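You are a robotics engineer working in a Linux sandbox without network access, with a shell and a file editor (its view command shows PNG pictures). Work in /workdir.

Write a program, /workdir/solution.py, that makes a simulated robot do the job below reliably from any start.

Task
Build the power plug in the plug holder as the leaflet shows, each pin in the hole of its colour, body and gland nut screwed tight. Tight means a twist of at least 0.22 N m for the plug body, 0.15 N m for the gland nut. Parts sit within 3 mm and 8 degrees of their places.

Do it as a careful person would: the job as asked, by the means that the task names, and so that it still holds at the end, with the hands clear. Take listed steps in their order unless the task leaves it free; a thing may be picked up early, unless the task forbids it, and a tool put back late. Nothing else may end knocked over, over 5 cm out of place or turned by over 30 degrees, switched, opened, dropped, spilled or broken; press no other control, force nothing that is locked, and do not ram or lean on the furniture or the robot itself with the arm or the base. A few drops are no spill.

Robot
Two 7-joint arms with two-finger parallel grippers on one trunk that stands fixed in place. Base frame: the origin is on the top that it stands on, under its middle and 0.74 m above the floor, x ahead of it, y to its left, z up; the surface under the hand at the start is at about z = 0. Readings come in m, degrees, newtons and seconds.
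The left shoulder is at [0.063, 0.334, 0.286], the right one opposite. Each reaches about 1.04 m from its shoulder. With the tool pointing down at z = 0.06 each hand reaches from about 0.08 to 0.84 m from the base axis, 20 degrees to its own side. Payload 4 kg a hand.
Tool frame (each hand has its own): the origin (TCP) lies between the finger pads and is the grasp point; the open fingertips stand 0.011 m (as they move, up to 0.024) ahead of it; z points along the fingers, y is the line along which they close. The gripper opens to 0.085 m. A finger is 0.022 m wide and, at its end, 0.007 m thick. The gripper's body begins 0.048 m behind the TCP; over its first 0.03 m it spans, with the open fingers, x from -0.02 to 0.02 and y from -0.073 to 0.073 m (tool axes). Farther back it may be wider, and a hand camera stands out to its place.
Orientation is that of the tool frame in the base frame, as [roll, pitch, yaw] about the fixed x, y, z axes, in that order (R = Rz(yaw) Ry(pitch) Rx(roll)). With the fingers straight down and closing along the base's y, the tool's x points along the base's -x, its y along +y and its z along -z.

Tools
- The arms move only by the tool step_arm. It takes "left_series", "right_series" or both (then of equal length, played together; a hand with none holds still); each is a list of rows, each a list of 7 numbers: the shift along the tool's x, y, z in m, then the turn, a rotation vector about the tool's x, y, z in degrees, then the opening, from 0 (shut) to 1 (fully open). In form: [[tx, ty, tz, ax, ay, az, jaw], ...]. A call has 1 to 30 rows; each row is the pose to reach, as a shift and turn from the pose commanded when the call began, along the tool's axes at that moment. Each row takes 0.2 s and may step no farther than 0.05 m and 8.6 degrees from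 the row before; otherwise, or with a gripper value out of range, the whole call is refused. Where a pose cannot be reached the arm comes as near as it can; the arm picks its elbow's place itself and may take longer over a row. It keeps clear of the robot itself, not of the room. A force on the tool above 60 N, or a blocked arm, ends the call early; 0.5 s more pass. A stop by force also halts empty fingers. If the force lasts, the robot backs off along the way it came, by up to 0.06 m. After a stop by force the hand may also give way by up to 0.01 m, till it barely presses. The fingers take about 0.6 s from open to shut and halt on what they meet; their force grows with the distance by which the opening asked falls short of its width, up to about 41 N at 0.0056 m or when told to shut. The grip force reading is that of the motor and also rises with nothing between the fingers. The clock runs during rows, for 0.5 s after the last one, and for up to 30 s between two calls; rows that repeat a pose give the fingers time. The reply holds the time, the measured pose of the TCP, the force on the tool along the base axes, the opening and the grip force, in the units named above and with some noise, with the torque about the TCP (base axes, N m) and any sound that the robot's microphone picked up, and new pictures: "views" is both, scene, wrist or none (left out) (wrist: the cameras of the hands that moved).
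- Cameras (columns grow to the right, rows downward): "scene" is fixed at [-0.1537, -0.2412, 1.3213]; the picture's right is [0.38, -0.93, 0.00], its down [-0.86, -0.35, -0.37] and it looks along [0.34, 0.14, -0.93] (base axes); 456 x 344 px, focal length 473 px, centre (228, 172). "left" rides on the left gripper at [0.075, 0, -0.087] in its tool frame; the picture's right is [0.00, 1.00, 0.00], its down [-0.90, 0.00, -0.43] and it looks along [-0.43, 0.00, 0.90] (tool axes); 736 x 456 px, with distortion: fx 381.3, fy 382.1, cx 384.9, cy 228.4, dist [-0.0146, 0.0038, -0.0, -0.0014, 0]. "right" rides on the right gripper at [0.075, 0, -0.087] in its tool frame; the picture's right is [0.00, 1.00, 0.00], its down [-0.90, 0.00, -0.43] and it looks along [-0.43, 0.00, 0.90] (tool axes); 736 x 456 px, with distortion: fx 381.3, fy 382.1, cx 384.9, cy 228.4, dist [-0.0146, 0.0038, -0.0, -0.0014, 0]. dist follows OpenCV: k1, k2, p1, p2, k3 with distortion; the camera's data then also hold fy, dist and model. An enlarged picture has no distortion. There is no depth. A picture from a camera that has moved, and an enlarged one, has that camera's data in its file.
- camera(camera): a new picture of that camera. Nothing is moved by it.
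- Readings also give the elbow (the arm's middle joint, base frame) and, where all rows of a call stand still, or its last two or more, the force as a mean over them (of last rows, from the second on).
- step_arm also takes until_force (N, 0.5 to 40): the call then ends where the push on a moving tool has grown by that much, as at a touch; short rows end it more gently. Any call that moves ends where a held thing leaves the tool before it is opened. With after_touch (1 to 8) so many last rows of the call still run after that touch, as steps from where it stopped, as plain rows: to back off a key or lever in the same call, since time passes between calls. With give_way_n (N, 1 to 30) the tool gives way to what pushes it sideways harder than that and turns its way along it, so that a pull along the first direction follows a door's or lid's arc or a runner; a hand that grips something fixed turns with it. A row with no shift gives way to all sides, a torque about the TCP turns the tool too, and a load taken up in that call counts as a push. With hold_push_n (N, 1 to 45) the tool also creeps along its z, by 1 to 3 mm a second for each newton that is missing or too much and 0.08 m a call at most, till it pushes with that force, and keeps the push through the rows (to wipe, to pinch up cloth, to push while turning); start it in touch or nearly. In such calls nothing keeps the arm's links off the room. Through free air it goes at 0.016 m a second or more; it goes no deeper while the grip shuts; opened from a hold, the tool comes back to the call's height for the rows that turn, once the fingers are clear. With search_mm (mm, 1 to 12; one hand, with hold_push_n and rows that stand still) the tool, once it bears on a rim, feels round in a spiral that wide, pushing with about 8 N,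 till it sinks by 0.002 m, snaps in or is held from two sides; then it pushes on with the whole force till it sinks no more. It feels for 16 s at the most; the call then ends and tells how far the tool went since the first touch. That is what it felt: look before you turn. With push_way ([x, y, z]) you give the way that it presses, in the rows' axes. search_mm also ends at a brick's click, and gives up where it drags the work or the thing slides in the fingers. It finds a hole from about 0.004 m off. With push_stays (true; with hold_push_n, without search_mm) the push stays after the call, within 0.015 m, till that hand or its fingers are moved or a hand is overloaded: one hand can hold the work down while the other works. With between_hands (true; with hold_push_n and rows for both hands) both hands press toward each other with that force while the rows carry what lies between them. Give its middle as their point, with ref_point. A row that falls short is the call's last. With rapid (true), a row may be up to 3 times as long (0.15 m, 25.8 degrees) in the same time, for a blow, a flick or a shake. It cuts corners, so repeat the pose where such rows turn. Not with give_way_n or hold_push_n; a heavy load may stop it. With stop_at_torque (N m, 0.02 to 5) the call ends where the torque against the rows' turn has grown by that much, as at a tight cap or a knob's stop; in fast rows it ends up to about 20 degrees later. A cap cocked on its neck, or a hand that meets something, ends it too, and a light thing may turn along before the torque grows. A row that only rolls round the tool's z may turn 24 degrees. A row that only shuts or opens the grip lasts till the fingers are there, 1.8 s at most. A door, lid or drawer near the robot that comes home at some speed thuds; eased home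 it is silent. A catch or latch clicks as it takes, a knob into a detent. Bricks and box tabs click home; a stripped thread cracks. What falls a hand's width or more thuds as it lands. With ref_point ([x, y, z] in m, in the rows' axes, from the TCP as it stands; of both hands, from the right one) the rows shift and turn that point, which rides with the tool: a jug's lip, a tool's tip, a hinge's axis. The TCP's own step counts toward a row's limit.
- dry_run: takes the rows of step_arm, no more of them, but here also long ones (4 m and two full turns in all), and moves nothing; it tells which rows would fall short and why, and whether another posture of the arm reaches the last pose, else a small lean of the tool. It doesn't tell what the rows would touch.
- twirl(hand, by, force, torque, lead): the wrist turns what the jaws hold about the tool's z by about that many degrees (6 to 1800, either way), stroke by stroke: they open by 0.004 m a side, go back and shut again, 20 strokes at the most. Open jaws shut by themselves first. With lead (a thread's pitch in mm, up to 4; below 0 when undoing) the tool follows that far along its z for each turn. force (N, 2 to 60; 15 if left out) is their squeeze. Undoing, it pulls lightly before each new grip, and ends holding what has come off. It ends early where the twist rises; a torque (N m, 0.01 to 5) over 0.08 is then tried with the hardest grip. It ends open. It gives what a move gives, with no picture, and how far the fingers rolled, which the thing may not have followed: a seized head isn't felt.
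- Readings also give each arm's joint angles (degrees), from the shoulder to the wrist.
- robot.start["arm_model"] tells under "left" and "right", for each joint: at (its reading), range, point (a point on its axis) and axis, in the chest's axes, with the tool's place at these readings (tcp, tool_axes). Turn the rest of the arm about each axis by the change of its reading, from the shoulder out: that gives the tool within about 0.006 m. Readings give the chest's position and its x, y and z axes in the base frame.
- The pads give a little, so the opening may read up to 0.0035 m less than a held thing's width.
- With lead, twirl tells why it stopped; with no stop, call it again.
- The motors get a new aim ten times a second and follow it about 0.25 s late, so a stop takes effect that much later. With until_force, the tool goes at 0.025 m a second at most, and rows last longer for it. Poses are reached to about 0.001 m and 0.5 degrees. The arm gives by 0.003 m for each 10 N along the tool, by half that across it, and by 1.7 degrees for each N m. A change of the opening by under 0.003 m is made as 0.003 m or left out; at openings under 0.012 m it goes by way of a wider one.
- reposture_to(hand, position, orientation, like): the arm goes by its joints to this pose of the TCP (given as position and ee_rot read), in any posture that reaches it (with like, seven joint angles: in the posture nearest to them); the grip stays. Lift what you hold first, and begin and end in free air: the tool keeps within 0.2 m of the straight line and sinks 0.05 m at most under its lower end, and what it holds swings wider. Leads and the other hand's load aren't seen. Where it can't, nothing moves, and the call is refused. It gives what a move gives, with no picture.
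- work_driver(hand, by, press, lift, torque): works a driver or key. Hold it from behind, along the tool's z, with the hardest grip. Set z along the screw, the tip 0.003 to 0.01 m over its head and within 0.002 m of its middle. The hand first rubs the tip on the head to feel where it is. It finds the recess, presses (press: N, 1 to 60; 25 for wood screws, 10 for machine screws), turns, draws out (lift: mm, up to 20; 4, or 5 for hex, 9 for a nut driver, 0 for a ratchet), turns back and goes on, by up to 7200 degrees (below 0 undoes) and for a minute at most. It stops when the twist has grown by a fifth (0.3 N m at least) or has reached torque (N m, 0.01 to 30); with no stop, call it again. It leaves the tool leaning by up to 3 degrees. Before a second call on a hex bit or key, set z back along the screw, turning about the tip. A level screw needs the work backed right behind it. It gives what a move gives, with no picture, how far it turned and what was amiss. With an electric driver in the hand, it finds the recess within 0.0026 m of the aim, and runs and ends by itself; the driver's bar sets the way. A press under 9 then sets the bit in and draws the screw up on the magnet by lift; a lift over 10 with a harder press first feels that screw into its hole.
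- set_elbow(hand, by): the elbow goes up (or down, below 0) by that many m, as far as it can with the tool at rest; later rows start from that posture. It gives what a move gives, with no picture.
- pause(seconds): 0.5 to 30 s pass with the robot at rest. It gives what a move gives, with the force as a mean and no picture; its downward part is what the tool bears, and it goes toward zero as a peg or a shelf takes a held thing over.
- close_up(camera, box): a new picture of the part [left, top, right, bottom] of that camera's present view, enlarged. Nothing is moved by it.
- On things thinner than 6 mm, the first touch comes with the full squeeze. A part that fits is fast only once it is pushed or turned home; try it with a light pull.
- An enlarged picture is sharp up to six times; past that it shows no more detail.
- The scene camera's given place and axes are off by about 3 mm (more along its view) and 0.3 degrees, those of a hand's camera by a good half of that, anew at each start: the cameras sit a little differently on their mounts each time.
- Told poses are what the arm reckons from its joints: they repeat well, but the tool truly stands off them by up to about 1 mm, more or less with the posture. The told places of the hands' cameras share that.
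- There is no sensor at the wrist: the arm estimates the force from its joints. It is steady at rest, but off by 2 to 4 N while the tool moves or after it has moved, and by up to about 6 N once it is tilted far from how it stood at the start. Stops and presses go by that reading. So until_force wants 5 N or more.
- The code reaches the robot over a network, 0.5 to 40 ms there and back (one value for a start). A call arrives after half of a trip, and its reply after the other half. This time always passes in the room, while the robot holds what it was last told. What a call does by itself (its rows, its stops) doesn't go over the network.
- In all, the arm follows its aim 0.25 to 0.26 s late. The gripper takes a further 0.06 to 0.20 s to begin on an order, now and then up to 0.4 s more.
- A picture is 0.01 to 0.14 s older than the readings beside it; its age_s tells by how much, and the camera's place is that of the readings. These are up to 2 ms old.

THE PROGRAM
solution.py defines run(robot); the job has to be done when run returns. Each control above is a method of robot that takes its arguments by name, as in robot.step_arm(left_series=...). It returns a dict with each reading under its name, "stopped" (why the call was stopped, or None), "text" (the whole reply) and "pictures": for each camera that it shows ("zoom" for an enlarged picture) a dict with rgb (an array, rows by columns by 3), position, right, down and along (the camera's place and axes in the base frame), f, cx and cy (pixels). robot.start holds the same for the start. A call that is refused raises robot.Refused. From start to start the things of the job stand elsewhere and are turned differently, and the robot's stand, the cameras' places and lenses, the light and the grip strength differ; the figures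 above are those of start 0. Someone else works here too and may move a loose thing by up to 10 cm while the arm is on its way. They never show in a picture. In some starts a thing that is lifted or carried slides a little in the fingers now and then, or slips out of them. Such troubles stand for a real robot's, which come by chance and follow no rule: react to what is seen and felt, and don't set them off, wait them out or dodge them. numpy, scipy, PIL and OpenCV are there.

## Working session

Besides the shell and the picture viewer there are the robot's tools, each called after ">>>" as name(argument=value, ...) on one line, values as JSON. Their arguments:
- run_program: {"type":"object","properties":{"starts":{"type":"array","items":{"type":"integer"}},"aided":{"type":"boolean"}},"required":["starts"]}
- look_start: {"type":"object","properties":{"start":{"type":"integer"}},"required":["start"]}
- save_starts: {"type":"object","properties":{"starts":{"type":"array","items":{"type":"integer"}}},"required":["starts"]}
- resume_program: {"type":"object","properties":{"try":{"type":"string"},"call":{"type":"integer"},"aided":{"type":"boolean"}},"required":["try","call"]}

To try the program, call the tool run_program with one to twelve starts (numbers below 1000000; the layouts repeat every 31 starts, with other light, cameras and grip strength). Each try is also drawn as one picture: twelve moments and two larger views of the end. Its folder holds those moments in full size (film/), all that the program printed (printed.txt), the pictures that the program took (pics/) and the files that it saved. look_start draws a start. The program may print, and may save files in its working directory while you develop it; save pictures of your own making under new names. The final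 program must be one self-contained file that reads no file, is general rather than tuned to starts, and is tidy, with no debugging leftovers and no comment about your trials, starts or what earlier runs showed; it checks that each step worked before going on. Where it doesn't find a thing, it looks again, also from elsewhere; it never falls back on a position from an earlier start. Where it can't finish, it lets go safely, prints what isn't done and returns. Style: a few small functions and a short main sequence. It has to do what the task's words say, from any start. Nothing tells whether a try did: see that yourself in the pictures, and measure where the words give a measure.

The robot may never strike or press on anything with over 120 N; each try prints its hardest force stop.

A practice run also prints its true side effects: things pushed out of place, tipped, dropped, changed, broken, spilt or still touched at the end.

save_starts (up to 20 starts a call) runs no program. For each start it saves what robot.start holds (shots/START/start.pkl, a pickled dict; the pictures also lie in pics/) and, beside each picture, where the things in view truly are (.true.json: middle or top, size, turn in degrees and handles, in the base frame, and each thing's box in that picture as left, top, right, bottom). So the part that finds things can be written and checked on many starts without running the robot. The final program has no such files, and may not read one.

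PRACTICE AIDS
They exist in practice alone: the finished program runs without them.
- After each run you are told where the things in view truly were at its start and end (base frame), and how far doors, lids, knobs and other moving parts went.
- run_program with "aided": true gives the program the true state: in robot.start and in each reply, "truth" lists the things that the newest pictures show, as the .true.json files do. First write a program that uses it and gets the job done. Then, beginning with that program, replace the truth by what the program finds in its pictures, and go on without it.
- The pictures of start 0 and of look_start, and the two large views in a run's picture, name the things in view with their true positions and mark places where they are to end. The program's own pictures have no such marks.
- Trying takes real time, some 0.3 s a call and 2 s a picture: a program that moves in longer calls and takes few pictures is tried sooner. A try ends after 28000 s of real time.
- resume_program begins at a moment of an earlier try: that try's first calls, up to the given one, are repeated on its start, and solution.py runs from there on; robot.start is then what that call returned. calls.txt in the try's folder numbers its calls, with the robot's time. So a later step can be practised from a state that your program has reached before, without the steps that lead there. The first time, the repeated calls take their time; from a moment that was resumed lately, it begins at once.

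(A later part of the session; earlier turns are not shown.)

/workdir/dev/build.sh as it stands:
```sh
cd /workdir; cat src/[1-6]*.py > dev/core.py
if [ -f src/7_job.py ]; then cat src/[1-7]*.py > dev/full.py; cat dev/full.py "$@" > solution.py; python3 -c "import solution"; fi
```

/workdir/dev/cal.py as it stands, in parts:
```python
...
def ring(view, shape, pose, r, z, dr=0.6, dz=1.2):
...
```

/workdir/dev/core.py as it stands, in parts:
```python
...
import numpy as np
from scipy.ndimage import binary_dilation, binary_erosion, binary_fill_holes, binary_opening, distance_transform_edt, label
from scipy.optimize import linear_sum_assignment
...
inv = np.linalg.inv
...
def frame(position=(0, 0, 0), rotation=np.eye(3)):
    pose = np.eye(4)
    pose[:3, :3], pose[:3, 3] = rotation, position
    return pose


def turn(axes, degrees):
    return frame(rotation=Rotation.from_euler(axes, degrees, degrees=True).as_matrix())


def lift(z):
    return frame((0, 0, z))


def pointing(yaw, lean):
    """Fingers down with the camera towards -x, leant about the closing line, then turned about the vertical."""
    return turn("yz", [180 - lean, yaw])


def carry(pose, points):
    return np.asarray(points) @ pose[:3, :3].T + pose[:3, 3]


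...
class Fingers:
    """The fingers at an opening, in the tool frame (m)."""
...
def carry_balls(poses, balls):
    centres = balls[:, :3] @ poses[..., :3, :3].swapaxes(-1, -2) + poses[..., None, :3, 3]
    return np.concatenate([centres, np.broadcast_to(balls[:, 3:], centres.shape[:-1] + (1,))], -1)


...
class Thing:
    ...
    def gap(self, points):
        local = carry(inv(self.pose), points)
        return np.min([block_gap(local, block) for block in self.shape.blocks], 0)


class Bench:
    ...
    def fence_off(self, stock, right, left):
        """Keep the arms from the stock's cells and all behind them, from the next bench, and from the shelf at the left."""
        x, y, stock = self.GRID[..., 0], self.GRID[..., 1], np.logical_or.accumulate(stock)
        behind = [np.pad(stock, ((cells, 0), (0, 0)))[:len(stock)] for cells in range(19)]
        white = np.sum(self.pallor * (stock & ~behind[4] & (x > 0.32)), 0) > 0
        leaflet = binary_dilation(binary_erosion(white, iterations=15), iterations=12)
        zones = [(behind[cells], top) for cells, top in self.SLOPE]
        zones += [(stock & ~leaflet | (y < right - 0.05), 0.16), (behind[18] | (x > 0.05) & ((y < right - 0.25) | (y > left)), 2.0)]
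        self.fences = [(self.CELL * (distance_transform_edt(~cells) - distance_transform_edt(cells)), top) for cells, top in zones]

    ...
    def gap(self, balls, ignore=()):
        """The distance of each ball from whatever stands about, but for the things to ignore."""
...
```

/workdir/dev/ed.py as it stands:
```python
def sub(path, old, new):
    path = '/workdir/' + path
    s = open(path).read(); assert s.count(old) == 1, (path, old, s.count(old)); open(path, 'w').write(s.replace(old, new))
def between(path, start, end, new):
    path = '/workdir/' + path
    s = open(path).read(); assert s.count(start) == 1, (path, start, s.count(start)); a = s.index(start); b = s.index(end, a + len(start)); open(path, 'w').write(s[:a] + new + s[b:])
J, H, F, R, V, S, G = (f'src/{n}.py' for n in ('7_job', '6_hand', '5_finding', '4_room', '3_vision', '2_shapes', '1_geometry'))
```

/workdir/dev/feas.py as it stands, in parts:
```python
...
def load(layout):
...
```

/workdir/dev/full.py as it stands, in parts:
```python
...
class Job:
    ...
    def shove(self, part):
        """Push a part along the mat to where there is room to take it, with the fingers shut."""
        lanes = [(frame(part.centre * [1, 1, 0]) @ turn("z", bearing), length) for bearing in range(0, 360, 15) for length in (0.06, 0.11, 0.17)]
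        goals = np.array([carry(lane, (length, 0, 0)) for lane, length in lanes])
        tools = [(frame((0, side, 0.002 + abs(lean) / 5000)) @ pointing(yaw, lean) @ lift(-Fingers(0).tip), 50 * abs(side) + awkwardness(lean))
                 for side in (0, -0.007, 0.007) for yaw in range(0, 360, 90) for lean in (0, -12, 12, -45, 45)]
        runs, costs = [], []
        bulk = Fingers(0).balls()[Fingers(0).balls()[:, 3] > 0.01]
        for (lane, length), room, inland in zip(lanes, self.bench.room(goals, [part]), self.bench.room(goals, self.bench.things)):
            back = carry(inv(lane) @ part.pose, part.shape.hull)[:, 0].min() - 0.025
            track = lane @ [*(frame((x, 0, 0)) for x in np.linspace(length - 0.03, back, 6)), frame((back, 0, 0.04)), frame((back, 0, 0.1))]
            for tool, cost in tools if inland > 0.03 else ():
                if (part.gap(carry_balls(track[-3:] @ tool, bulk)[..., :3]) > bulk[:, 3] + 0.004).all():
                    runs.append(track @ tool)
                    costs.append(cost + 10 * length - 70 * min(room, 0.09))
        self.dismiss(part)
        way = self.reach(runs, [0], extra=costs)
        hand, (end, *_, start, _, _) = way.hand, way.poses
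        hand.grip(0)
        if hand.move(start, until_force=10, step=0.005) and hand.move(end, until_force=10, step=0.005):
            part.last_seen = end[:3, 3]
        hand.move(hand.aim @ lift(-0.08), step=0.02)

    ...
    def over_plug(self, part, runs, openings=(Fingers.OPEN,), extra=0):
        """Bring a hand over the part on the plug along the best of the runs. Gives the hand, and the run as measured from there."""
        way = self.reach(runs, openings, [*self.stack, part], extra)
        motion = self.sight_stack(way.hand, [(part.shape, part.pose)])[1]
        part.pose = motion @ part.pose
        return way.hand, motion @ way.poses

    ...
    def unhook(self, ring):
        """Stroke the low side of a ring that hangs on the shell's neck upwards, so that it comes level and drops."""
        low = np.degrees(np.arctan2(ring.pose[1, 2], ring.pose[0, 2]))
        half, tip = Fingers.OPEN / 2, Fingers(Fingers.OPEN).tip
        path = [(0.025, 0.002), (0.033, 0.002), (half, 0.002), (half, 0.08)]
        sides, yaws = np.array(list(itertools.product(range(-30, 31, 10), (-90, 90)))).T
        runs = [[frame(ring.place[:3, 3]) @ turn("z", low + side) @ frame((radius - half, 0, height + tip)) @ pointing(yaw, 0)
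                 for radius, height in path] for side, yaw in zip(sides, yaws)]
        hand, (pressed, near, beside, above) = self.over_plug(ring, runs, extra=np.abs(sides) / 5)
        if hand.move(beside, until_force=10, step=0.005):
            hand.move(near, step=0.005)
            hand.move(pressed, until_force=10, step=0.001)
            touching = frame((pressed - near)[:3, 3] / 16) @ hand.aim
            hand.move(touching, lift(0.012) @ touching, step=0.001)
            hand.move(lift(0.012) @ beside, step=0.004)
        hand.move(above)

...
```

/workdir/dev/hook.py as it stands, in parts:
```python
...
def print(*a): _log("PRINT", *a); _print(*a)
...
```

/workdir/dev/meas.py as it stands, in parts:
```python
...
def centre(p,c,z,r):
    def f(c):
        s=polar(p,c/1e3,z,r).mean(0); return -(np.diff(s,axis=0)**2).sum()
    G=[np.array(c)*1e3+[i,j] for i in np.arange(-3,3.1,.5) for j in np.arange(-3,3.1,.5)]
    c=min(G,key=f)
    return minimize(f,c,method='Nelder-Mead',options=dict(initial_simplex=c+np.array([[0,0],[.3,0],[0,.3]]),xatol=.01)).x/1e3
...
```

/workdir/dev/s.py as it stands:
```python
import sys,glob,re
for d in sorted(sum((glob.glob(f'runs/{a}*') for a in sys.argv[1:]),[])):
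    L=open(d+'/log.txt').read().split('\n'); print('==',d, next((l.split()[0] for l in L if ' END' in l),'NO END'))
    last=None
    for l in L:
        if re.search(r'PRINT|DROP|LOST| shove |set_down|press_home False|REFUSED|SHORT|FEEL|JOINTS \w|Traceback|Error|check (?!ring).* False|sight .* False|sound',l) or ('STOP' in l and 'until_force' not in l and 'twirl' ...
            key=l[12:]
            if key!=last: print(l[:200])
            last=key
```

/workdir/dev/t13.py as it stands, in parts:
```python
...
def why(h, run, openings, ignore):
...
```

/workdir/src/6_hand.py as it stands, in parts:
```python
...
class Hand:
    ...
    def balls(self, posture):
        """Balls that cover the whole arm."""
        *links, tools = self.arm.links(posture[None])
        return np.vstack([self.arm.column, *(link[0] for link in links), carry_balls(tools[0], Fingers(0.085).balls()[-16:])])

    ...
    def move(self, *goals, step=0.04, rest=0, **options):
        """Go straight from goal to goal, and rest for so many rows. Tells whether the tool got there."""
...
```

```bash
cd /workdir/dev; cat > e5.py <<'EOF'
from ed import *
sub(R, "iterations=15), iterations=12)", "iterations=15), iterations=14)")
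sub(J, """        tools = [(frame((0, side, 0.002 + abs(lean) / 5000)) @ pointing""", """        low = max(0.002, part.centre[2] / 3)
        tools = [(frame((0, side, max(low, 0.002 + abs(lean) / 5000))) @ pointing""")
sub(J, "range(-30, 31, 10), (-90, 90)", "range(-50, 51, 10), (-90, 90)")
EOF
python3 e5.py; cd ..; sh dev/build.sh dev/hook.py; cd dev; (python3 feas.py h0 > f0.txt 2>&1 &) ; timeout 560 python3 feas.py h1 > f1.txt 2>&1; cat f0.txt f1.txt
```

```text
3 [] 29s
5 [] 22s
7 [] 23s
9 [] 31s
11 [] 28s
13 [] 19s
15 [] 24s
17 [] 22s
19 [] 25s
21 [] 22s
23 [] 22s
25 ['body:cok'] 21s
27 [] 35s
29 ['unhook300:NO'] 46s
4 [] 26s
6 ['unhook300:NO', 'grommet:rrok'] 72s
8 [] 20s
10 [] 24s
12 [] 29s
14 [] 28s
16 [] 22s
18 [] 24s
20 [] 22s
22 [] 23s
24 [] 35s
26 [] 25s
28 ['body:rrrok'] 72s
30 ['body:cshove-NO'] 22s
```

```bash
cd /workdir/dev; python3 t14.py | tail -26; cat t13.py; python3 - <<'EOF'
from feas import *
job, by = load(30); b = job.bench
for i in (0,4): 
    f=b.fences[i][0]
    print(i); 
    for ix in range(88,100): print(f"{b.GRID[ix,0,0]:.2f}", "".join("#" if f[ix,iy]<0 else "." for iy in range(160,60,-1)))
EOF
```

```text
goal room [0.06 0.06 0.1 ]
90 0 0 shell:-4(b14) carrier:-6(b15) retainer:-20(b15) ring:-2(b14)
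90 0 -45 f4:-9(b32) holder:-2(b13) shell:-10(b15) carrier:-9(b15) retainer:-10(b15) ring:-6(b14)
90 0 45 holder:-1(b13) shell:-16(b15) carrier:-24(b15) retainer:-18(b15) ring:-9(b14)
90 90 0 f2:-8(b36) f4:-0(b33)
90 90 -45 holder:-12(b30) shell:-28(b31) carrier:-36(b34) retainer:-46(b34) ring:-20(b14)
90 90 45 f0:-27(b36) f1:-57(b36) f2:-77(b36) f3:-66(b16) f4:-33(b32)
90 180 0 shell:-4(b31) carrier:-6(b32) retainer:-20(b32) ring:-2(b31)
90 180 -45 holder:-1(b30) shell:-16(b32) carrier:-24(b32) retainer:-18(b32) ring:-9(b31)
90 180 45 f4:-9(b15) holder:-2(b30) shell:-10(b32) carrier:-9(b32) retainer:-10(b32) ring:-6(b31)
90 270 0 retainer:-2(b36)
90 270 -45 f0:-2(b13) f1:-20(b34) f2:-44(b35) f3:-26(b35) f4:-33(b15)
90 270 45 holder:-12(b13) shell:-28(b14) carrier:-36(b34) retainer:-46(b34) ring:-20(b14)
goal room [0.06 0.06 0.06]
270 0 0 f4:-1(b15) shell:-4(b31) carrier:-6(b32) retainer:-20(b32) ring:-2(b31)
270 0 -45 holder:-2(b30) shell:-16(b32) carrier:-26(b32) retainer:-18(b32) ring:-9(b31)
270 0 45 f4:-9(b15)
270 90 0 retainer:-2(b36)
270 90 -45 f0:-2(b13) f1:-22(b34) f2:-44(b35) f3:-28(b35) f4:-33(b15)
270 90 45 holder:-12(b30) shell:-28(b31) carrier:-36(b34) retainer:-46(b34) ring:-20(b31)
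270 180 0 f4:-1(b32) shell:-4(b14) carrier:-6(b15) retainer:-20(b15) ring:-2(b14)
270 180 -45 f4:-9(b32)
270 180 45 holder:-2(b13) shell:-16(b15) carrier:-26(b15) retainer:-18(b15) ring:-9(b14)
270 270 0 f2:-11(b36) f4:-16(b33)
270 270 -45 holder:-12(b13) shell:-28(b14) carrier:-36(b34) retainer:-46(b34) ring:-20(b14)
270 270 45 f0:-27(b36) f1:-57(b36) f2:-78(b36) f3:-66(b16) f4:-33(b32)
from off import *
def park(job):
    for h in job.hands: h.reply = {**h.reply, f"{h.side}_joint angles": np.degrees(Hand.PARKED)}; h.parked = True
def why(h, run, openings, ignore):
    balls = np.vstack([Fingers(o).balls() for o in openings]); run = np.array(run)
    g = h.bench.gap(carry_balls(run, balls), ignore)
    q = h.arm.guesses(run[:1], 5); out = f"{h.side} room {g.min()*1000:.0f}(ball {g.min(0).argmin() % len(Fingers(0).balls())})"
    if g.min() < 0: return out
    for p in run:
        q, good = h.arm.solve(np.array(5 * [p]), q); a, t = h.gaps(q, balls, h.other.balls(Hand.PARKED), ignore)
        k = np.argmax(np.minimum(a[:, 0] + 0.012, a[:, 1:].min(1)) + good)
        out += f" | {'ok' if good[k] else 'IK'} {a[k,0]*1000:.0f} {a[k,1]*1000:.0f} {a[k,2:].min()*1000:.0f}"
    return out
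if __name__ == "__main__":
    job, by = restore("051_start60", max(int(os.path.basename(f)[:-4]) for f in glob.glob("/workdir/runs/051_start60/st/*"))); park(job)
    part = by["body"]; part.pose = part.place; print(job.holder.pose[:3, 3], [h.arm.base for h in job.hands])
    grip = frame(part.pose[:3, 3]) @ lift(part.hold + Fingers(part.width).tip)
    for yaw in range(0, 360, 15):
        print(yaw, *[why(h, [grip @ pointing(yaw, 0), lift(0.089) @ grip @ pointing(yaw, 0)], [part.width, part.loose], [*job.stack, part]).ljust(60) for h in job.hands])
0
0.38 ....................................................................................................
0.39 ....................................................................................................
0.40 ....................................................................................................
0.41 ....................................................................................................
0.42 .........................................#..........................................................
0.43 ...............................##########################################...........................
0.44 ...............................##########################################...........................
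0.45 ...............................##########################################...........................
0.46 ...............................##########################################...........................
0.47 ...............................##########################################...........................
0.48 ...............................##########################################...........................
0.49 ...............................##########################################...........................
4
0.38 ....................................................................................................
0.39 ....................................................................................................
0.40 ....................................................................................................
0.41 ....................................................................................................
0.42 ....................................................................................................
0.43 ...............................#....................................................................
0.44 ...............................#....................................................................
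0.45 ...............................#....................................................................
0.46 ...............................#....................................................................
0.47 ...............................#....................................................................
0.48 ...............................#....................................................................
0.49 ...............................#....................................................................
```

```bash
cd /workdir/dev; python3 - <<'EOF'
from ed import *
sub(R, "binary_dilation(binary_erosion(white, iterations=15), iterations=14)", "binary_opening(white, iterations=15)")
sub(G, "binary_dilation, binary_erosion, ", "binary_dilation, ")
EOF
cd ..; grep -n binary_erosion src/*; sh dev/build.sh dev/hook.py; cd dev; cat > t16.py <<'EOF'
from feas import *
from t13 import why
job, by = load(30)
for p in job.parts[:9]: p.pose = p.place; job.stack.append(p)
p = by["body"]; b = job.bench
bulk = Fingers(0).balls()[Fingers(0).balls()[:, 3] > 0.01]
for bearing, yaw, lean in ((90, 270, 0), (270, 90, 0), (270, 0, 45), (270, 180, -45)):
    lane = frame(p.centre * [1, 1, 0]) @ turn("z", bearing)
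    back = carry(inv(lane) @ p.pose, p.shape.hull)[:, 0].min() - 0.025
    track = lane @ [*(frame((x, 0, 0)) for x in np.linspace(0.06 - 0.03, back, 6)), frame((back, 0, 0.04)), frame((back, 0, 0.1))]
    tool = frame((0, 0, max(0.01, 0.002 + abs(lean) / 5000))) @ pointing(yaw, lean) @ lift(-Fingers(0).tip)
    print(bearing, yaw, lean, (p.gap(carry_balls(track[-3:] @ tool, bulk)[..., :3]) - bulk[:, 3]).min())
    for h in job.hands: print("   ", why(h, track @ tool, [0], [p]))
EOF
python3 t16.py; python3 feas.py 30
```

```text
90 270 0 -0.012834189444655562
    left room -1(ball 36)
    right room -1(ball 36)
270 90 0 -0.006778768065165263
    left room -1(ball 36)
    right room -1(ball 36)
270 0 45 0.03874445300853368
    left room 3(ball 6) | ok 426 194 54 | ok 442 184 59 | ok 458 181 66 | ok 474 179 76 | ok 490 177 82 | ok 506 176 86 | ok 507 168 107 | ok 506 159 116
    right room 3(ball 6) | ok 150 183 54 | IK 137 178 58 | IK 148 179 14 | IK 207 180 -38 | IK 211 180 -65 | IK 248 180 -82 | IK 259 181 -81 | IK 278 181 -88
270 180 -45 0.03874445300853368
    left room 3(ball 0) | IK 427 176 55 | IK 439 190 59 | IK 459 160 66 | IK 475 162 76 | IK 491 170 82 | IK 507 170 86 | ok 504 174 70 | ok 497 161 116
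    right room 3(ball 0) | ok 150 145 54 | IK 135 139 58 | IK 105 135 57 | IK 50 135 48 | IK 8 135 38 | IK -38 135 45 | IK -65 135 56 | IK -57 135 51
30 ['body:cshove-ok'] 25s
```

```bash
cd /workdir/dev; python3 - <<'EOF'
from ed import *
between(J, "        sides, yaws = np.array(list(itertools.product(range(-50", "        if hand.move(beside", """        choices = list(itertools.product(range(-40, 41, 10), (-90, 90), (0, -20, 20)))
        runs = [[frame(ring.place[:3, 3]) @ turn("z", low + side) @ frame((radius - half, 0, height + abs(lean) / 5000))
                 @ pointing(yaw, lean) @ lift(-tip) for radius, height in path] for side, yaw, lean in choices]
        hand, (pressed, near, beside, above) = self.over_plug(ring, runs, extra=np.abs(choices) @ [0.2, 0, 0.3])
""")
EOF
cd ..; sh dev/build.sh dev/hook.py; cd dev; (python3 feas.py 6 &); python3 feas.py 29; sleep 20
```

```text
29 [] 48s
```

>>> run_program(starts=[57,60,61,37,53,31,32,33,34,35,36], aided=true)

```text
start 57: the program ran to its end; ended at 1122 s after 592 calls; force stops 0; side effects: none; picture: runs/052_start57/film.png
truly, at the start (base frame, m): plug shell middle [0.252, 0.115, 0.032], turned 82.0 degrees; contact carrier middle [0.355, 0.554, 0.015], turned -25.0 degrees; pin retainer middle [0.231, 0.437, 0.006], turned 131.0 degrees; sealing ring middle [0.229, 0.345, 0.004], turned 148.0 degrees; clamping cage middle [0.145, -0.187, 0.012], turned -157.0 degrees; cable grommet middle [0.361, -0.141, 0.013], turned -81.0 degrees; plug body middle [0.405, 0.288, 0.03], turned 146.0 degrees; gland nut middle [0.3, 0.028, 0.017], turned 21.0 degrees; parts carton middle [0.605, -0.24, 0.075], turned -92.0 degrees; leaflet middle [0.59, 0.144, 0.133], turned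 -93.0 degrees
truly, at the end (base frame, m): plug shell middle [0.238, 0.225, 0.042], turned -90.0 degrees; contact carrier middle [0.238, 0.225, 0.069], turned -91.0 degrees; green contact pin middle [0.224, 0.225, 0.062], turned -57.0 degrees; brown contact pin middle [0.234, 0.211, 0.063], turned 103.0 degrees; black contact pin middle [0.251, 0.216, 0.063], turned -40.0 degrees; grey contact pin middle [0.251, 0.234, 0.063], turned -59.0 degrees; blue contact pin middle [0.235, 0.24, 0.063], turned -44.0 degrees; pin retainer middle [0.239, 0.225, 0.092], turned -162.0 degrees; sealing ring middle [0.24, 0.225, 0.061], turned 126.0 degrees; clamping cage middle [0.24, 0.225, 0.141], turned -115.0 degrees; cable grommet middle [0.24, 0.225, 0.149], turned -58.0 degrees; plug body middle [0.24, 0.225, 0.104], turned -36.0 degrees; gland nut middle [0.24, 0.225, 0.15], turned -112.0 degrees
Trying again: the brown pin slipped out of the fingers.
Trying again: the brown pin doesn't show on the plug.
Trying again: the fingers missed the brown pin.
Trying again: the fingers missed the brown pin.
Trying again: the fingers missed the brown pin.
Trying again: the fingers missed the brown pin.

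start 60: the program ran to its end; ended at 1531 s after 730 calls; force stops 0; side effects: none; picture: runs/052_start60/film.png
truly, at the start (base frame, m): plug shell middle [0.262, 0.104, 0.032], turned -71.0 degrees; contact carrier middle [0.029, 0.428, 0.015], turned 154.0 degrees; green contact pin middle [0.13, -0.148, 0.049], turned -90.0 degrees; brown contact pin middle [0.13, -0.034, 0.048], turned -90.0 degrees; black contact pin middle [0.13, -0.186, 0.048], turned -90.0 degrees; grey contact pin middle [0.13, -0.072, 0.048], turned -90.0 degrees; blue contact pin middle [0.13, -0.11, 0.048], turned -90.0 degrees; sealing ring middle [0.192, 0.39, 0.004], turned 159.0 degrees; clamping cage middle [0.221, -0.283, 0.012], turned 4.0 degrees; cable grommet middle [0.025, -0.105, 0.013], turned -125.0 degrees; plug body middle [0.238, 0.55, 0.03], turned 169.0 degrees; gland nut middle [0.228, -0.105, 0.017], turned -128.0 degrees; parts carton middle [0.505, -0.24, 0.075], turned -92.0 degrees; leaflet middle [0.505, 0.153, 0.133], turned -83.0 degrees
truly, at the end (base frame, m): plug shell middle [0.139, 0.225, 0.042], turned -91.0 degrees; contact carrier middle [0.14, 0.225, 0.069], turned -92.0 degrees; green contact pin middle [0.126, 0.226, 0.062], turned 164.0 degrees; brown contact pin middle [0.136, 0.211, 0.063], turned 119.0 degrees; black contact pin middle [0.153, 0.216, 0.063], turned -136.0 degrees; grey contact pin middle [0.154, 0.234, 0.063], turned 23.0 degrees; blue contact pin middle [0.137, 0.24, 0.063], turned 102.0 degrees; pin retainer middle [0.141, 0.225, 0.092], turned -164.0 degrees; sealing ring middle [0.141, 0.225, 0.061], turned 86.0 degrees; clamping cage middle [0.141, 0.225, 0.141], turned -55.0 degrees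; cable grommet middle [0.141, 0.225, 0.149], turned -73.0 degrees; plug body middle [0.14, 0.225, 0.104], turned 148.0 degrees; gland nut middle [0.14, 0.225, 0.15], turned -4.0 degrees
Trying again: the brown pin slipped out of the fingers.
Trying again: the grey pin slipped out of the fingers.
Trying again: the body slipped out of the fingers.

start 61: the program ran to its end; ended at 1070 s after 565 calls; force stops 0; side effects: none; picture: runs/052_start61/film.png
truly, at the start (base frame, m): plug shell middle [0.129, 0.222, 0.032], turned 96.0 degrees; contact carrier middle [0.31, 0.247, 0.015], turned 149.0 degrees; green contact pin middle [0.28, -0.298, 0.049], turned -90.0 degrees; brown contact pin middle [0.28, -0.184, 0.048], turned -90.0 degrees; black contact pin middle [0.28, -0.336, 0.048], turned -90.0 degrees; grey contact pin middle [0.28, -0.222, 0.048], turned -90.0 degrees; blue contact pin middle [0.28, -0.26, 0.048], turned -90.0 degrees; pin retainer middle [0.4, 0.256, 0.006], turned 117.0 degrees; sealing ring middle [0.161, 0.101, 0.004], turned 125.0 degrees; clamping cage middle [0.117, -0.214, 0.012], turned -156.0 degrees; cable grommet middle [0.5, -0.319, 0.013], turned 106.0 degrees; plug body middle [0.366, 0.103, 0.03], turned 89.0 degrees; gland nut middle [0.151, -0.289, 0.017], turned -75.0 degrees; leaflet middle [0.521, -0.015, 0.133], turned -90.0 degrees; parts carton middle [0.655, -0.39, 0.075], turned -92.0 degrees
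truly, at the end (base frame, m): plug shell middle [0.289, 0.075, 0.042], turned -91.0 degrees; green contact pin middle [0.275, 0.075, 0.062], turned -76.0 degrees; brown contact pin middle [0.285, 0.061, 0.063], turned -30.0 degrees; black contact pin middle [0.302, 0.066, 0.063], turned -49.0 degrees; grey contact pin middle [0.303, 0.083, 0.063], turned -32.0 degrees; blue contact pin middle [0.286, 0.089, 0.063], turned -93.0 degrees; pin retainer middle [0.29, 0.075, 0.092], turned 124.0 degrees; sealing ring middle [0.29, 0.074, 0.061], turned 102.0 degrees; cable grommet middle [0.29, 0.075, 0.149], turned 112.0 degrees; plug body middle [0.29, 0.075, 0.104], turned 47.0 degrees; gland nut middle [0.29, 0.075, 0.15], turned 110.0 degrees
Trying again: the carrier slipped out of the fingers.
Trying again: the black pin slipped out of the fingers.
Trying again: the ring slipped out of the fingers.
Trying again: the grommet slipped out of the fingers.

start 37: the program ran to its end; ended at 1437 s after 624 calls; force stops 0; side effects: none; picture: runs/052_start37/film.png
truly, at the start (base frame, m): plug shell middle [0.295, 0.23, 0.032], turned -79.0 degrees; contact carrier middle [0.013, 0.179, 0.015], turned -38.0 degrees; green contact pin middle [0.13, -0.148, 0.049], turned -90.0 degrees; brown contact pin middle [0.13, -0.034, 0.048], turned -90.0 degrees; black contact pin middle [0.13, -0.186, 0.048], turned -90.0 degrees; grey contact pin middle [0.13, -0.072, 0.048], turned -90.0 degrees; blue contact pin middle [0.13, -0.11, 0.048], turned -90.0 degrees; pin retainer middle [0.309, 0.335, 0.006], turned 76.0 degrees; sealing ring middle [0.026, 0.422, 0.004], turned 175.0 degrees; clamping cage middle [0.154, 0.102, 0.012],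 turned 144.0 degrees; cable grommet middle [-0.007, -0.104, 0.013], turned 51.0 degrees; plug body middle [0.279, 0.493, 0.03], turned -133.0 degrees; gland nut middle [0.191, -0.013, 0.017], turned -152.0 degrees; leaflet middle [0.507, 0.154, 0.133], turned -86.0 degrees; parts carton middle [0.505, 0.56, 0.075], turned -87.0 degrees; parts carton middle [0.505, -0.24, 0.075], turned -92.0 degrees
truly, at the end (base frame, m): plug shell middle [0.139, 0.225, 0.042], turned -91.0 degrees; pin retainer middle [0.14, 0.225, 0.092], turned 123.0 degrees; sealing ring middle [0.14, 0.225, 0.061], turned 126.0 degrees; clamping cage middle [0.141, 0.225, 0.141], turned 124.0 degrees; cable grommet middle [0.141, 0.225, 0.149], turned 127.0 degrees; plug body middle [0.14, 0.225, 0.104], turned -78.0 degrees; gland nut middle [0.14, 0.225, 0.15], turned -9.0 degrees
Trying again: no clear route for the right arm.
Trying again: no clear route for the left arm.
Trying again: no clear route for the left arm.
Trying again: the grommet slipped out of the fingers.
No look at [-0.07, -0.16]: no clear route for the left arm.
No look at [-0.07, -0.16]: no clear route for the left arm.
No look at [0.28, -0.26]: no clear route for the left arm.
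No look at [0.08, -0.14]: no clear route for the left arm.
No look at [0.28, 0.26]: no clear route for the left arm.
No look at [0.08, 0.14]: no clear route for the left arm.
No look at [0.16, 0.42]: no clear route for the left arm.
No look at [0.30, 0.00]: no clear route for the left arm.
No look at [0.30, 0.42]: no clear route for the left arm.
No look at [0.16, -0.42]: no clear route for the left arm.
No look at [0.20, 0.10]: no clear route for the left arm.
No look at [0.20, -0.10]: no clear route for the left arm.
Trying again: the grommet can't be found.
No look at [-0.07, -0.16]: no clear route for the left arm.
No look at [-0.07, -0.16]: no clear route for the left arm.
No look at [0.28, -0.26]: no clear route for the left arm.
Trying again: the right arm was stopped on its way.

start 53: the program ran to its end; ended at 829 s after 436 calls; force stops 0; side effects: none; picture: runs/052_start53/film.png
truly, at the start (base frame, m): plug shell middle [0.371, 0.238, 0.032], turned 114.0 degrees; contact carrier middle [0.181, 0.306, 0.015], turned 173.0 degrees; green contact pin middle [0.23, -0.248, 0.049], turned -90.0 degrees; black contact pin middle [0.23, -0.286, 0.048], turned -90.0 degrees; grey contact pin middle [0.23, -0.172, 0.048], turned -90.0 degrees; blue contact pin middle [0.23, -0.21, 0.048], turned -90.0 degrees; pin retainer middle [0.197, 0.426, 0.006], turned 84.0 degrees; sealing ring middle [0.211, -0.025, 0.004], turned -76.0 degrees; clamping cage middle [0.163, 0.213, 0.012], turned -139.0 degrees; cable grommet middle [0.19, -0.128, 0.013], turned 20.0 degrees; plug body middle [0.378, 0.387, 0.03], turned -143.0 degrees; gland nut middle [0.362, 0.019, 0.017], turned 73.0 degrees; leaflet middle [0.556, 0.072, 0.133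], turned -92.0 degrees; parts carton middle [0.605, 0.46, 0.075], turned -87.0 degrees; parts carton middle [0.605, -0.34, 0.075], turned -92.0 degrees
truly, at the end (base frame, m): plug shell middle [0.238, 0.124, 0.042], turned -91.0 degrees; contact carrier middle [0.238, 0.124, 0.069], turned -90.0 degrees; pin retainer middle [0.239, 0.124, 0.092], turned 125.0 degrees; sealing ring middle [0.24, 0.125, 0.061], turned -83.0 degrees; clamping cage middle [0.24, 0.125, 0.141], turned -160.0 degrees; cable grommet middle [0.24, 0.125, 0.149], turned 72.0 degrees; plug body middle [0.24, 0.124, 0.104], turned -75.0 degrees; gland nut middle [0.24, 0.124, 0.15], turned -143.0 degrees

start 31: the program ran to its end; ended at 863 s after 446 calls; force stops 0; side effects: none; picture: runs/052_start31/film.png
truly, at the start (base frame, m): plug shell middle [0.262, 0.005, 0.032], turned 169.0 degrees; contact carrier middle [0.109, 0.142, 0.015], turned 171.0 degrees; green contact pin middle [0.23, -0.248, 0.049], turned -90.0 degrees; brown contact pin middle [0.23, -0.134, 0.048], turned -90.0 degrees; black contact pin middle [0.23, -0.286, 0.048], turned -90.0 degrees; grey contact pin middle [0.23, -0.172, 0.048], turned -90.0 degrees; blue contact pin middle [0.23, -0.21, 0.048], turned -90.0 degrees; pin retainer middle [0.408, 0.107, 0.006], turned -23.0 degrees; sealing ring middle [0.109, 0.029, 0.004], turned 86.0 degrees; clamping cage middle [0.447, -0.342, 0.012], turned -158.0 degrees; cable grommet middle [0.403, -0.171, 0.013], turned -177.0 degrees; plug body middle [0.317, 0.335, 0.03], turned 155.0 degrees; gland nut middle [0.103, -0.141, 0.017], turned -160.0 degrees; leaflet middle [0.594, 0.055, 0.133], turned -94.0 degrees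; parts carton middle [0.605, -0.34, 0.075], turned -92.0 degrees
truly, at the end (base frame, m): plug shell middle [0.239, 0.125, 0.042], turned -89.0 degrees; contact carrier middle [0.239, 0.124, 0.069], turned -89.0 degrees; pin retainer middle [0.24, 0.124, 0.092], turned -17.0 degrees; sealing ring middle [0.24, 0.125, 0.061], turned 28.0 degrees; cable grommet middle [0.241, 0.124, 0.149], turned -148.0 degrees; plug body middle [0.241, 0.125, 0.104], turned -123.0 degrees; gland nut middle [0.241, 0.125, 0.15], turned 18.0 degrees

start 32: the program ran to its end; ended at 899 s after 491 calls; force stops 0; side effects: none; picture: runs/052_start32/film.png
truly, at the start (base frame, m): plug shell middle [0.341, 0.408, 0.032], turned -13.0 degrees; contact carrier middle [0.139, 0.052, 0.015], turned -118.0 degrees; pin retainer middle [0.338, 0.177, 0.006], turned -110.0 degrees; sealing ring middle [0.313, -0.092, 0.004], turned 0.0 degrees; clamping cage middle [0.356, 0.082, 0.012], turned 69.0 degrees; cable grommet middle [0.312, -0.187, 0.013], turned 127.0 degrees; plug body middle [0.248, 0.261, 0.03], turned 84.0 degrees; gland nut middle [0.147, -0.215, 0.017], turned 94.0 degrees; leaflet middle [0.571, 0.008, 0.133], turned -73.0 degrees; parts carton middle [0.605, -0.39, 0.075], turned -92.0 degrees; parts carton middle [0.605, 0.41, 0.075], turned -87.0 degrees
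truly, at the end (base frame, m): plug shell middle [0.238, 0.075, 0.042], turned -90.0 degrees; contact carrier middle [0.238, 0.075, 0.069], turned -92.0 degrees; green contact pin middle [0.224, 0.075, 0.062], turned -98.0 degrees; brown contact pin middle [0.234, 0.061, 0.063], turned -89.0 degrees; black contact pin middle [0.251, 0.066, 0.063], turned 119.0 degrees; blue contact pin middle [0.235, 0.09, 0.063], turned -74.0 degrees; pin retainer middle [0.239, 0.075, 0.092], turned -92.0 degrees; sealing ring middle [0.24, 0.075, 0.061], turned 37.0 degrees; clamping cage middle [0.239, 0.075, 0.141], turned 108.0 degrees; cable grommet middle [0.24, 0.075, 0.149], turned 129.0 degrees; plug body middle [0.239, 0.075, 0.104], turned 50.0 degrees; gland nut middle [0.239, 0.075, 0.15], turned -81.0 degrees
Trying again: the black pin slipped out of the fingers.
Trying again: the black pin slipped out of the fingers.

start 33: the program ran to its end; ended at 1019 s after 531 calls; force stops 0; side effects: none; picture: runs/052_start33/film.png
truly, at the start (base frame, m): plug shell middle [0.249, 0.016, 0.032], turned -4.0 degrees; contact carrier middle [0.184, 0.487, 0.015], turned -26.0 degrees; pin retainer middle [0.361, 0.124, 0.006], turned 27.0 degrees; sealing ring middle [0.383, 0.225, 0.004], turned -89.0 degrees; clamping cage middle [0.073, -0.097, 0.012], turned -72.0 degrees; cable grommet middle [0.172, -0.263, 0.013], turned -119.0 degrees; plug body middle [0.432, 0.351, 0.03], turned -79.0 degrees; gland nut middle [0.124, 0.045, 0.017], turned 103.0 degrees; parts carton middle [0.605, -0.34, 0.075], turned -92.0 degrees; leaflet middle [0.582, 0.054, 0.133], turned -76.0 degrees
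truly, at the end (base frame, m): plug shell middle [0.239, 0.125, 0.042], turned -91.0 degrees; contact carrier middle [0.239, 0.125, 0.069], turned -93.0 degrees; green contact pin middle [0.225, 0.125, 0.062], turned -61.0 degrees; brown contact pin middle [0.235, 0.111, 0.063], turned -45.0 degrees; black contact pin middle [0.252, 0.115, 0.063], turned -73.0 degrees; grey contact pin middle [0.253, 0.133, 0.063], turned -58.0 degrees; blue contact pin middle [0.237, 0.139, 0.063], turned -82.0 degrees; pin retainer middle [0.241, 0.125, 0.092], turned 51.0 degrees; sealing ring middle [0.241, 0.125, 0.061], turned -97.0 degrees; clamping cage middle [0.241, 0.125, 0.141], turned -29.0 degrees; cable grommet middle [0.241, 0.124, 0.149], turned -85.0 degrees; plug body middle [0.24, 0.125, 0.104], turned -127.0 degrees; gland nut middle [0.24, 0.125, 0.15], turned -5.0 degrees
Trying again: the brown pin slipped out of the fingers.
Trying again: the black pin slipped out of the fingers.

start 34: the program ran to its end; ended at 858 s after 452 calls; force stops 0; side effects: none; picture: runs/052_start34/film.png
truly, at the start (base frame, m): plug shell middle [0.251, 0.223, 0.032], turned -50.0 degrees; contact carrier middle [0.157, 0.333, 0.015], turned -112.0 degrees; green contact pin middle [0.28, -0.298, 0.049], turned -90.0 degrees; brown contact pin middle [0.28, -0.184, 0.048], turned -90.0 degrees; black contact pin middle [0.28, -0.336, 0.048], turned -90.0 degrees; grey contact pin middle [0.28, -0.222, 0.048], turned -90.0 degrees; blue contact pin middle [0.28, -0.26, 0.048], turned -90.0 degrees; pin retainer middle [0.426, 0.318, 0.006], turned -40.0 degrees; sealing ring middle [0.367, -0.114, 0.004], turned -168.0 degrees; clamping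 cage middle [0.442, -0.299, 0.012], turned -3.0 degrees; cable grommet middle [0.331, -0.364, 0.013], turned -4.0 degrees; plug body middle [0.451, 0.018, 0.03], turned -27.0 degrees; gland nut middle [0.197, -0.314, 0.017], turned 58.0 degrees; leaflet middle [0.646, -0.008, 0.133], turned -98.0 degrees; parts carton middle [0.655, -0.39, 0.075], turned -92.0 degrees
truly, at the end (base frame, m): plug shell middle [0.289, 0.075, 0.042], turned -91.0 degrees; contact carrier middle [0.289, 0.075, 0.069], turned -89.0 degrees; green contact pin middle [0.275, 0.075, 0.062], turned -72.0 degrees; brown contact pin middle [0.285, 0.061, 0.063], turned -28.0 degrees; black contact pin middle [0.302, 0.067, 0.063], turned 1.0 degrees; grey contact pin middle [0.302, 0.084, 0.063], turned -89.0 degrees; blue contact pin middle [0.285, 0.09, 0.063], turned -74.0 degrees; pin retainer middle [0.29, 0.075, 0.092], turned -161.0 degrees; sealing ring middle [0.29, 0.074, 0.061], turned -157.0 degrees; cable grommet middle [0.29, 0.074, 0.149], turned 56.0 degrees; plug body middle [0.29, 0.075, 0.104], turned 153.0 degrees; gland nut middle [0.29, 0.075, 0.15], turned -118.0 degrees
Trying again: the fingers missed the body.

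start 35: the program ran to its end; ended at 882 s after 463 calls; force stops 0; side effects: none; picture: runs/052_start35/film.png
truly, at the start (base frame, m): plug shell middle [0.205, 0.136, 0.032], turned -136.0 degrees; contact carrier middle [0.332, 0.267, 0.015], turned 47.0 degrees; pin retainer middle [0.292, 0.533, 0.006], turned -12.0 degrees; sealing ring middle [0.064, 0.2, 0.004], turned 56.0 degrees; clamping cage middle [0.363, 0.126, 0.012], turned 116.0 degrees; cable grommet middle [0.07, -0.124, 0.013], turned -74.0 degrees; plug body middle [0.174, 0.356, 0.03], turned 158.0 degrees; gland nut middle [0.351, -0.171, 0.017], turned -167.0 degrees; parts carton middle [0.605, -0.24, 0.075], turned -92.0 degrees; leaflet middle [0.581, 0.175, 0.133], turned -82.0 degrees
truly, at the end (base frame, m): plug shell middle [0.239, 0.225, 0.042], turned -91.0 degrees; contact carrier middle [0.239, 0.225, 0.069], turned -91.0 degrees; pin retainer middle [0.24, 0.225, 0.092], turned -92.0 degrees; sealing ring middle [0.24, 0.225, 0.061], turned 26.0 degrees; clamping cage middle [0.241, 0.224, 0.141], turned 113.0 degrees; cable grommet middle [0.241, 0.224, 0.149], turned 13.0 degrees; plug body middle [0.24, 0.225, 0.104], turned -78.0 degrees; gland nut middle [0.24, 0.225, 0.15], turned 37.0 degrees

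start 36: the program ran to its end; ended at 819 s after 436 calls; force stops 0; side effects: none; picture: runs/052_start36/film.png
truly, at the start (base frame, m): plug shell middle [0.337, 0.11, 0.032], turned -84.0 degrees; contact carrier middle [0.119, 0.186, 0.015], turned -142.0 degrees; green contact pin middle [0.23, -0.148, 0.049], turned -90.0 degrees; brown contact pin middle [0.23, -0.034, 0.048], turned -90.0 degrees; black contact pin middle [0.23, -0.186, 0.048], turned -90.0 degrees; grey contact pin middle [0.23, -0.072, 0.048], turned -90.0 degrees; blue contact pin middle [0.23, -0.11, 0.048], turned -90.0 degrees; pin retainer middle [0.257, 0.364, 0.006], turned 71.0 degrees; sealing ring middle [0.171, 0.037, 0.004], turned 132.0 degrees; clamping cage middle [0.369, 0.01, 0.012], turned 111.0 degrees; cable grommet middle [0.02, -0.176, 0.013], turned 1.0 degrees; plug body middle [0.354, 0.432, 0.03], turned -68.0 degrees; gland nut middle [0.305, -0.223, 0.017], turned -136.0 degrees; leaflet middle [0.602, 0.18, 0.133], turned -94.0 degrees; parts carton middle [0.605, -0.24, 0.075], turned -92.0 degrees
truly, at the end (base frame, m): plug shell middle [0.239, 0.225, 0.042], turned -91.0 degrees; contact carrier middle [0.239, 0.225, 0.069], turned -91.0 degrees; pin retainer middle [0.24, 0.225, 0.092], turned 125.0 degrees; sealing ring middle [0.24, 0.225, 0.061], turned 106.0 degrees; cable grommet middle [0.241, 0.224, 0.149], turned 52.0 degrees; plug body middle [0.24, 0.225, 0.104], turned -12.0 degrees; gland nut middle [0.24, 0.225, 0.15], turned 66.0 degrees
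```

```bash
cd /workdir; python3 dev/s.py 052_start37 052_start57 052_start34 052_start60 052_start61 | cut -c1-210
```

```text
== runs/052_start34 857.7
 389.1 #264 PRINT Trying again: the fingers missed the body.
 407.1 #271 sight body False o78 [0.12] [-0.1 -2.4 -0.5  4.5  0.2 -0. ] [450.7  17.5  29.7] yaw -27.6 tilt 91 true [393. -33.  29.] yaw -126 tilt 109 [0.1s]
== runs/052_start37 1437.3
 113.2 #49  sight shell False o11 [0.11] [-6.4  8.3 -0.  -0.1  0.1 -0.7] [295.7 230.6  31.6] yaw -169.0 tilt 0 true [337. 189.  32.] yaw -169 tilt 0 [0.1s]
 163.3 #77  PRINT Trying again: no clear route for the right arm.
 545.9 #280    travel left JOINTS ring 19.3s [-11.  42. -38. 111.   5.  76. 148.] off [-1. -2.  1. -1.]
 665.1 #350 set_down  [0.5s]
 893.0 #439    step_arm STOP stopped in row 2 (left hand): it sank and bears again, or is held from two sides [ 1.4  1.8 -0.3] z 0.1813 []
 893.0 #439    FEEL [-0.9  2.4 -6.7] ["left joints allow a turn about the tool's z of: [300.0, -180.0]", 'the left tool went since the first touch: [-0.0011, 0.0024, -0.0065]', 'stopped in row 2 (left
 929.4 #459    travel left JOINTS grommet 0.0s [ 133.   59.   45.   81.  -17.   75. -128.] off [ 34.  29. -24.  34.]
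 929.4 #459 PRINT Trying again: no clear route for the left arm.
 929.4 #459    travel left JOINTS grommet 0.0s [ 133.   59.   45.   81.  -17.   75. -128.] off [ 128.   47.   -6. -291.]
 929.4 #459 PRINT Trying again: no clear route for the left arm.
 961.1 #460    reposture_to STOP stopped (left hand): the held thing left the tool [-4.3  3.1  4.4] z 0.0921 []
 961.1 #460 PRINT Trying again: the grommet slipped out of the fingers.
 961.1 #460 PRINT No look at [-0.07, -0.16]: no clear route for the left arm.
 971.9 #461 PRINT No look at [0.28, -0.26]: no clear route for the left arm.
 971.9 #461 PRINT No look at [0.08, -0.14]: no clear route for the left arm.
 971.9 #461 PRINT No look at [0.28, 0.26]: no clear route for the left arm.
 971.9 #461 PRINT No look at [0.08, 0.14]: no clear route for the left arm.
 971.9 #461 PRINT No look at [0.16, 0.42]: no clear route for the left arm.
 971.9 #461 PRINT No look at [0.30, 0.00]: no clear route for the left arm.
 971.9 #461 PRINT No look at [0.30, 0.42]: no clear route for the left arm.
 971.9 #461 PRINT No look at [0.16, -0.42]: no clear route for the left arm.
 971.9 #461 PRINT No look at [0.20, 0.10]: no clear route for the left arm.
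 971.9 #461 PRINT No look at [0.20, -0.10]: no clear route for the left arm.
 971.9 #461 PRINT Trying again: the grommet can't be found.
 971.9 #461 PRINT No look at [-0.07, -0.16]: no clear route for the left arm.
 971.9 #461 PRINT No look at [0.28, -0.26]: no clear route for the left arm.
1010.9 #465 REFUSED left from [84.6, -19.1, -73.4, 71.5, 44.2, 79.1, -35.5] [-0.2577, 0.1142, 0.7018] to [59.0, -34.0, -90.0, 68.0, 60.0, 108.0, -45.0] [-0.151, 0.207, 0.725] other [47.0, -27.0, -43.0
1089.5 #486 REFUSED right from [-132.1, 35.7, 154.9, 86.5, 61.2, 117.8, -15.1] [0.1709, -0.3837, 0.6788] to [48.0, -27.0, -43.0, 49.0, 72.0, 108.0, -31.0] [0.156, -0.304, 0.885] other [48.0, -27.0, -4
1104.4 #489 SHORT [-12.8  40.2  52.7 -16.4  -6.2   0.6] time: 1104.4 left_position: [0.1559, 0.3037, 0.8846] left_ee_rot: [-169.1, -83.4, -15.0] left_ft_force: [-4.8, 2.6, 5.0] left_torque: [-0.15, 0.
1104.4 #489 PRINT Trying again: the right arm was stopped on its way.
1156.8 #511 set_down  [0.7s]
== runs/052_start57 1122.1
 241.2 #133    step_arm STOP stopped in row 12 (right hand): the held thing left the tool [0.8 2.2 0.4] z 0.2045 []
 241.2 #133 PRINT Trying again: the brown pin slipped out of the fingers.
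 245.5 #138 PRINT Trying again: the brown pin doesn't show on the plug.
 306.3 #167 sight brown pin False o43 [0.13, 0.12, 0.09, 0.12, 0.08, 0.09, 0.09, 0.1, 0.12, 0.1, 0.07, 0.08, 0.07, 0.1, 0.08, 0.08, 0.07, 0.08, 0.1, 0.12, 0.13, 0.07, 0.08, 0.07, 0.07, 0.1, 0.13, 0.12
 378.9 #205 PRINT Trying again: the fingers missed the brown pin.
 439.2 #243 sight brown pin False o58 [0.17, 0.14, 0.2, 0.17, 0.17, 0.2, 0.19, 0.17, 0.18, 0.21, 0.22, 0.21, 0.11, 0.21, 0.2, 0.14, 0.22, 0.15, 0.09, 0.11, 0.12, 0.16, 0.14, 0.17, 0.11, 0.18, 0.17, 0.
 711.6 #428 set_down  [0.6s]
== runs/052_start60 1531.4
 181.1 #86  set_down  [0.6s]
 279.9 #148    step_arm STOP stopped in row 11 (right hand): the held thing left the tool [ 1.4 -1.8  0.5] z 0.1756 []
 279.9 #148 PRINT Trying again: the brown pin slipped out of the fingers.
 310.6 #166 set_down  [0.6s]
 435.9 #236    step_arm STOP stopped in row 8 (right hand): the held thing left the tool [-0.3  0.2  0.3] z 0.1199 []
 435.9 #236 PRINT Trying again: the grey pin slipped out of the fingers.
 475.2 #257 set_down  [0.6s]
 597.0 #327    travel right JOINTS retainer 5.5s [ 55.  60.   5.  56. -42.  92. 130.] off [ 1.  3. -2.  1.]
 790.6 #429    step_arm STOP stopped in row 6 (left hand): the held thing left the tool [-2.6  0.8 -0.5] z 0.1075 []
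 790.6 #429 PRINT Trying again: the body slipped out of the fingers.
 852.3 #459 sight body False o106 [0.7] [ 0.2  0.1 -0.1  0.  -0.5 -0. ] [370.7 192.7  30.3] yaw 84.1 tilt 90 true [371. 192.  30.] yaw -96 tilt 90 [0.1s]
 916.4 #489 sight body False o114 [0.71] [-0.5  0.7  0.4 -0.1 -0.8  0. ] [370.8 192.   29.5] yaw 83.9 tilt 90 true [371. 192.  30.] yaw -96 tilt 90 [0.1s]
1004.9 #530 set_down  [0.6s]
1237.3 #616    step_arm STOP stopped in row 2 (left hand): it sank and bears again, or is held from two sides [-0.8  1.   1.4] z 0.1734 []
1237.3 #616    FEEL [ -1.7   0.8 -13.7] ["left joints allow a turn about the tool's z of: [300.0, -180.0]", 'the left tool went since the first touch: [-0.002, 0.0014, -0.0137]', 'stopped in row 2 (le
== runs/052_start61 1070.1
 145.9 #80     step_arm STOP stopped in row 5 (right hand): the held thing left the tool [-0.5  1.6  0.5] z 0.1028 []
 145.9 #80  PRINT Trying again: the carrier slipped out of the fingers.
 275.7 #169    step_arm STOP stopped in row 17 (left hand): the held thing left the tool [-1.  -1.2  1. ] z 0.1212 []
 275.7 #169 PRINT Trying again: the black pin slipped out of the fingers.
 304.3 #186    travel left JOINTS black pin 8.6s [ 90.  46.  -9.  92.  24. 102.  11.] off [-1. -2.  1. -1.]
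 445.4 #284    step_arm STOP stopped in row 12 (right hand): the held thing left the tool [ 0.1  0.4 -0.2] z 0.0679 []
 445.4 #284 PRINT Trying again: the ring slipped out of the fingers.
 540.1 #351 STATE shove body
 560.8 #357 shove body to [365. 103.  30.] left lean -12 yaw -15 cost -0.68 at [340.81 -35.21  33.25] [1.6s]
 783.1 #451    step_arm STOP stopped in row 11 (right hand): the held thing left the tool [0.5 0.  0.5] z 0.0642 []
 783.1 #451 PRINT Trying again: the grommet slipped out of the fingers.
 832.4 #477 set_down  [0.5s]
 883.9 #499    FEEL [ 1.7  1.3 -8.2] ["left joints allow a turn about the tool's z of: [360.0, -50.0]", 'the left tool went since the first touch: [0.0023, 0.0005, -0.0035]']
```

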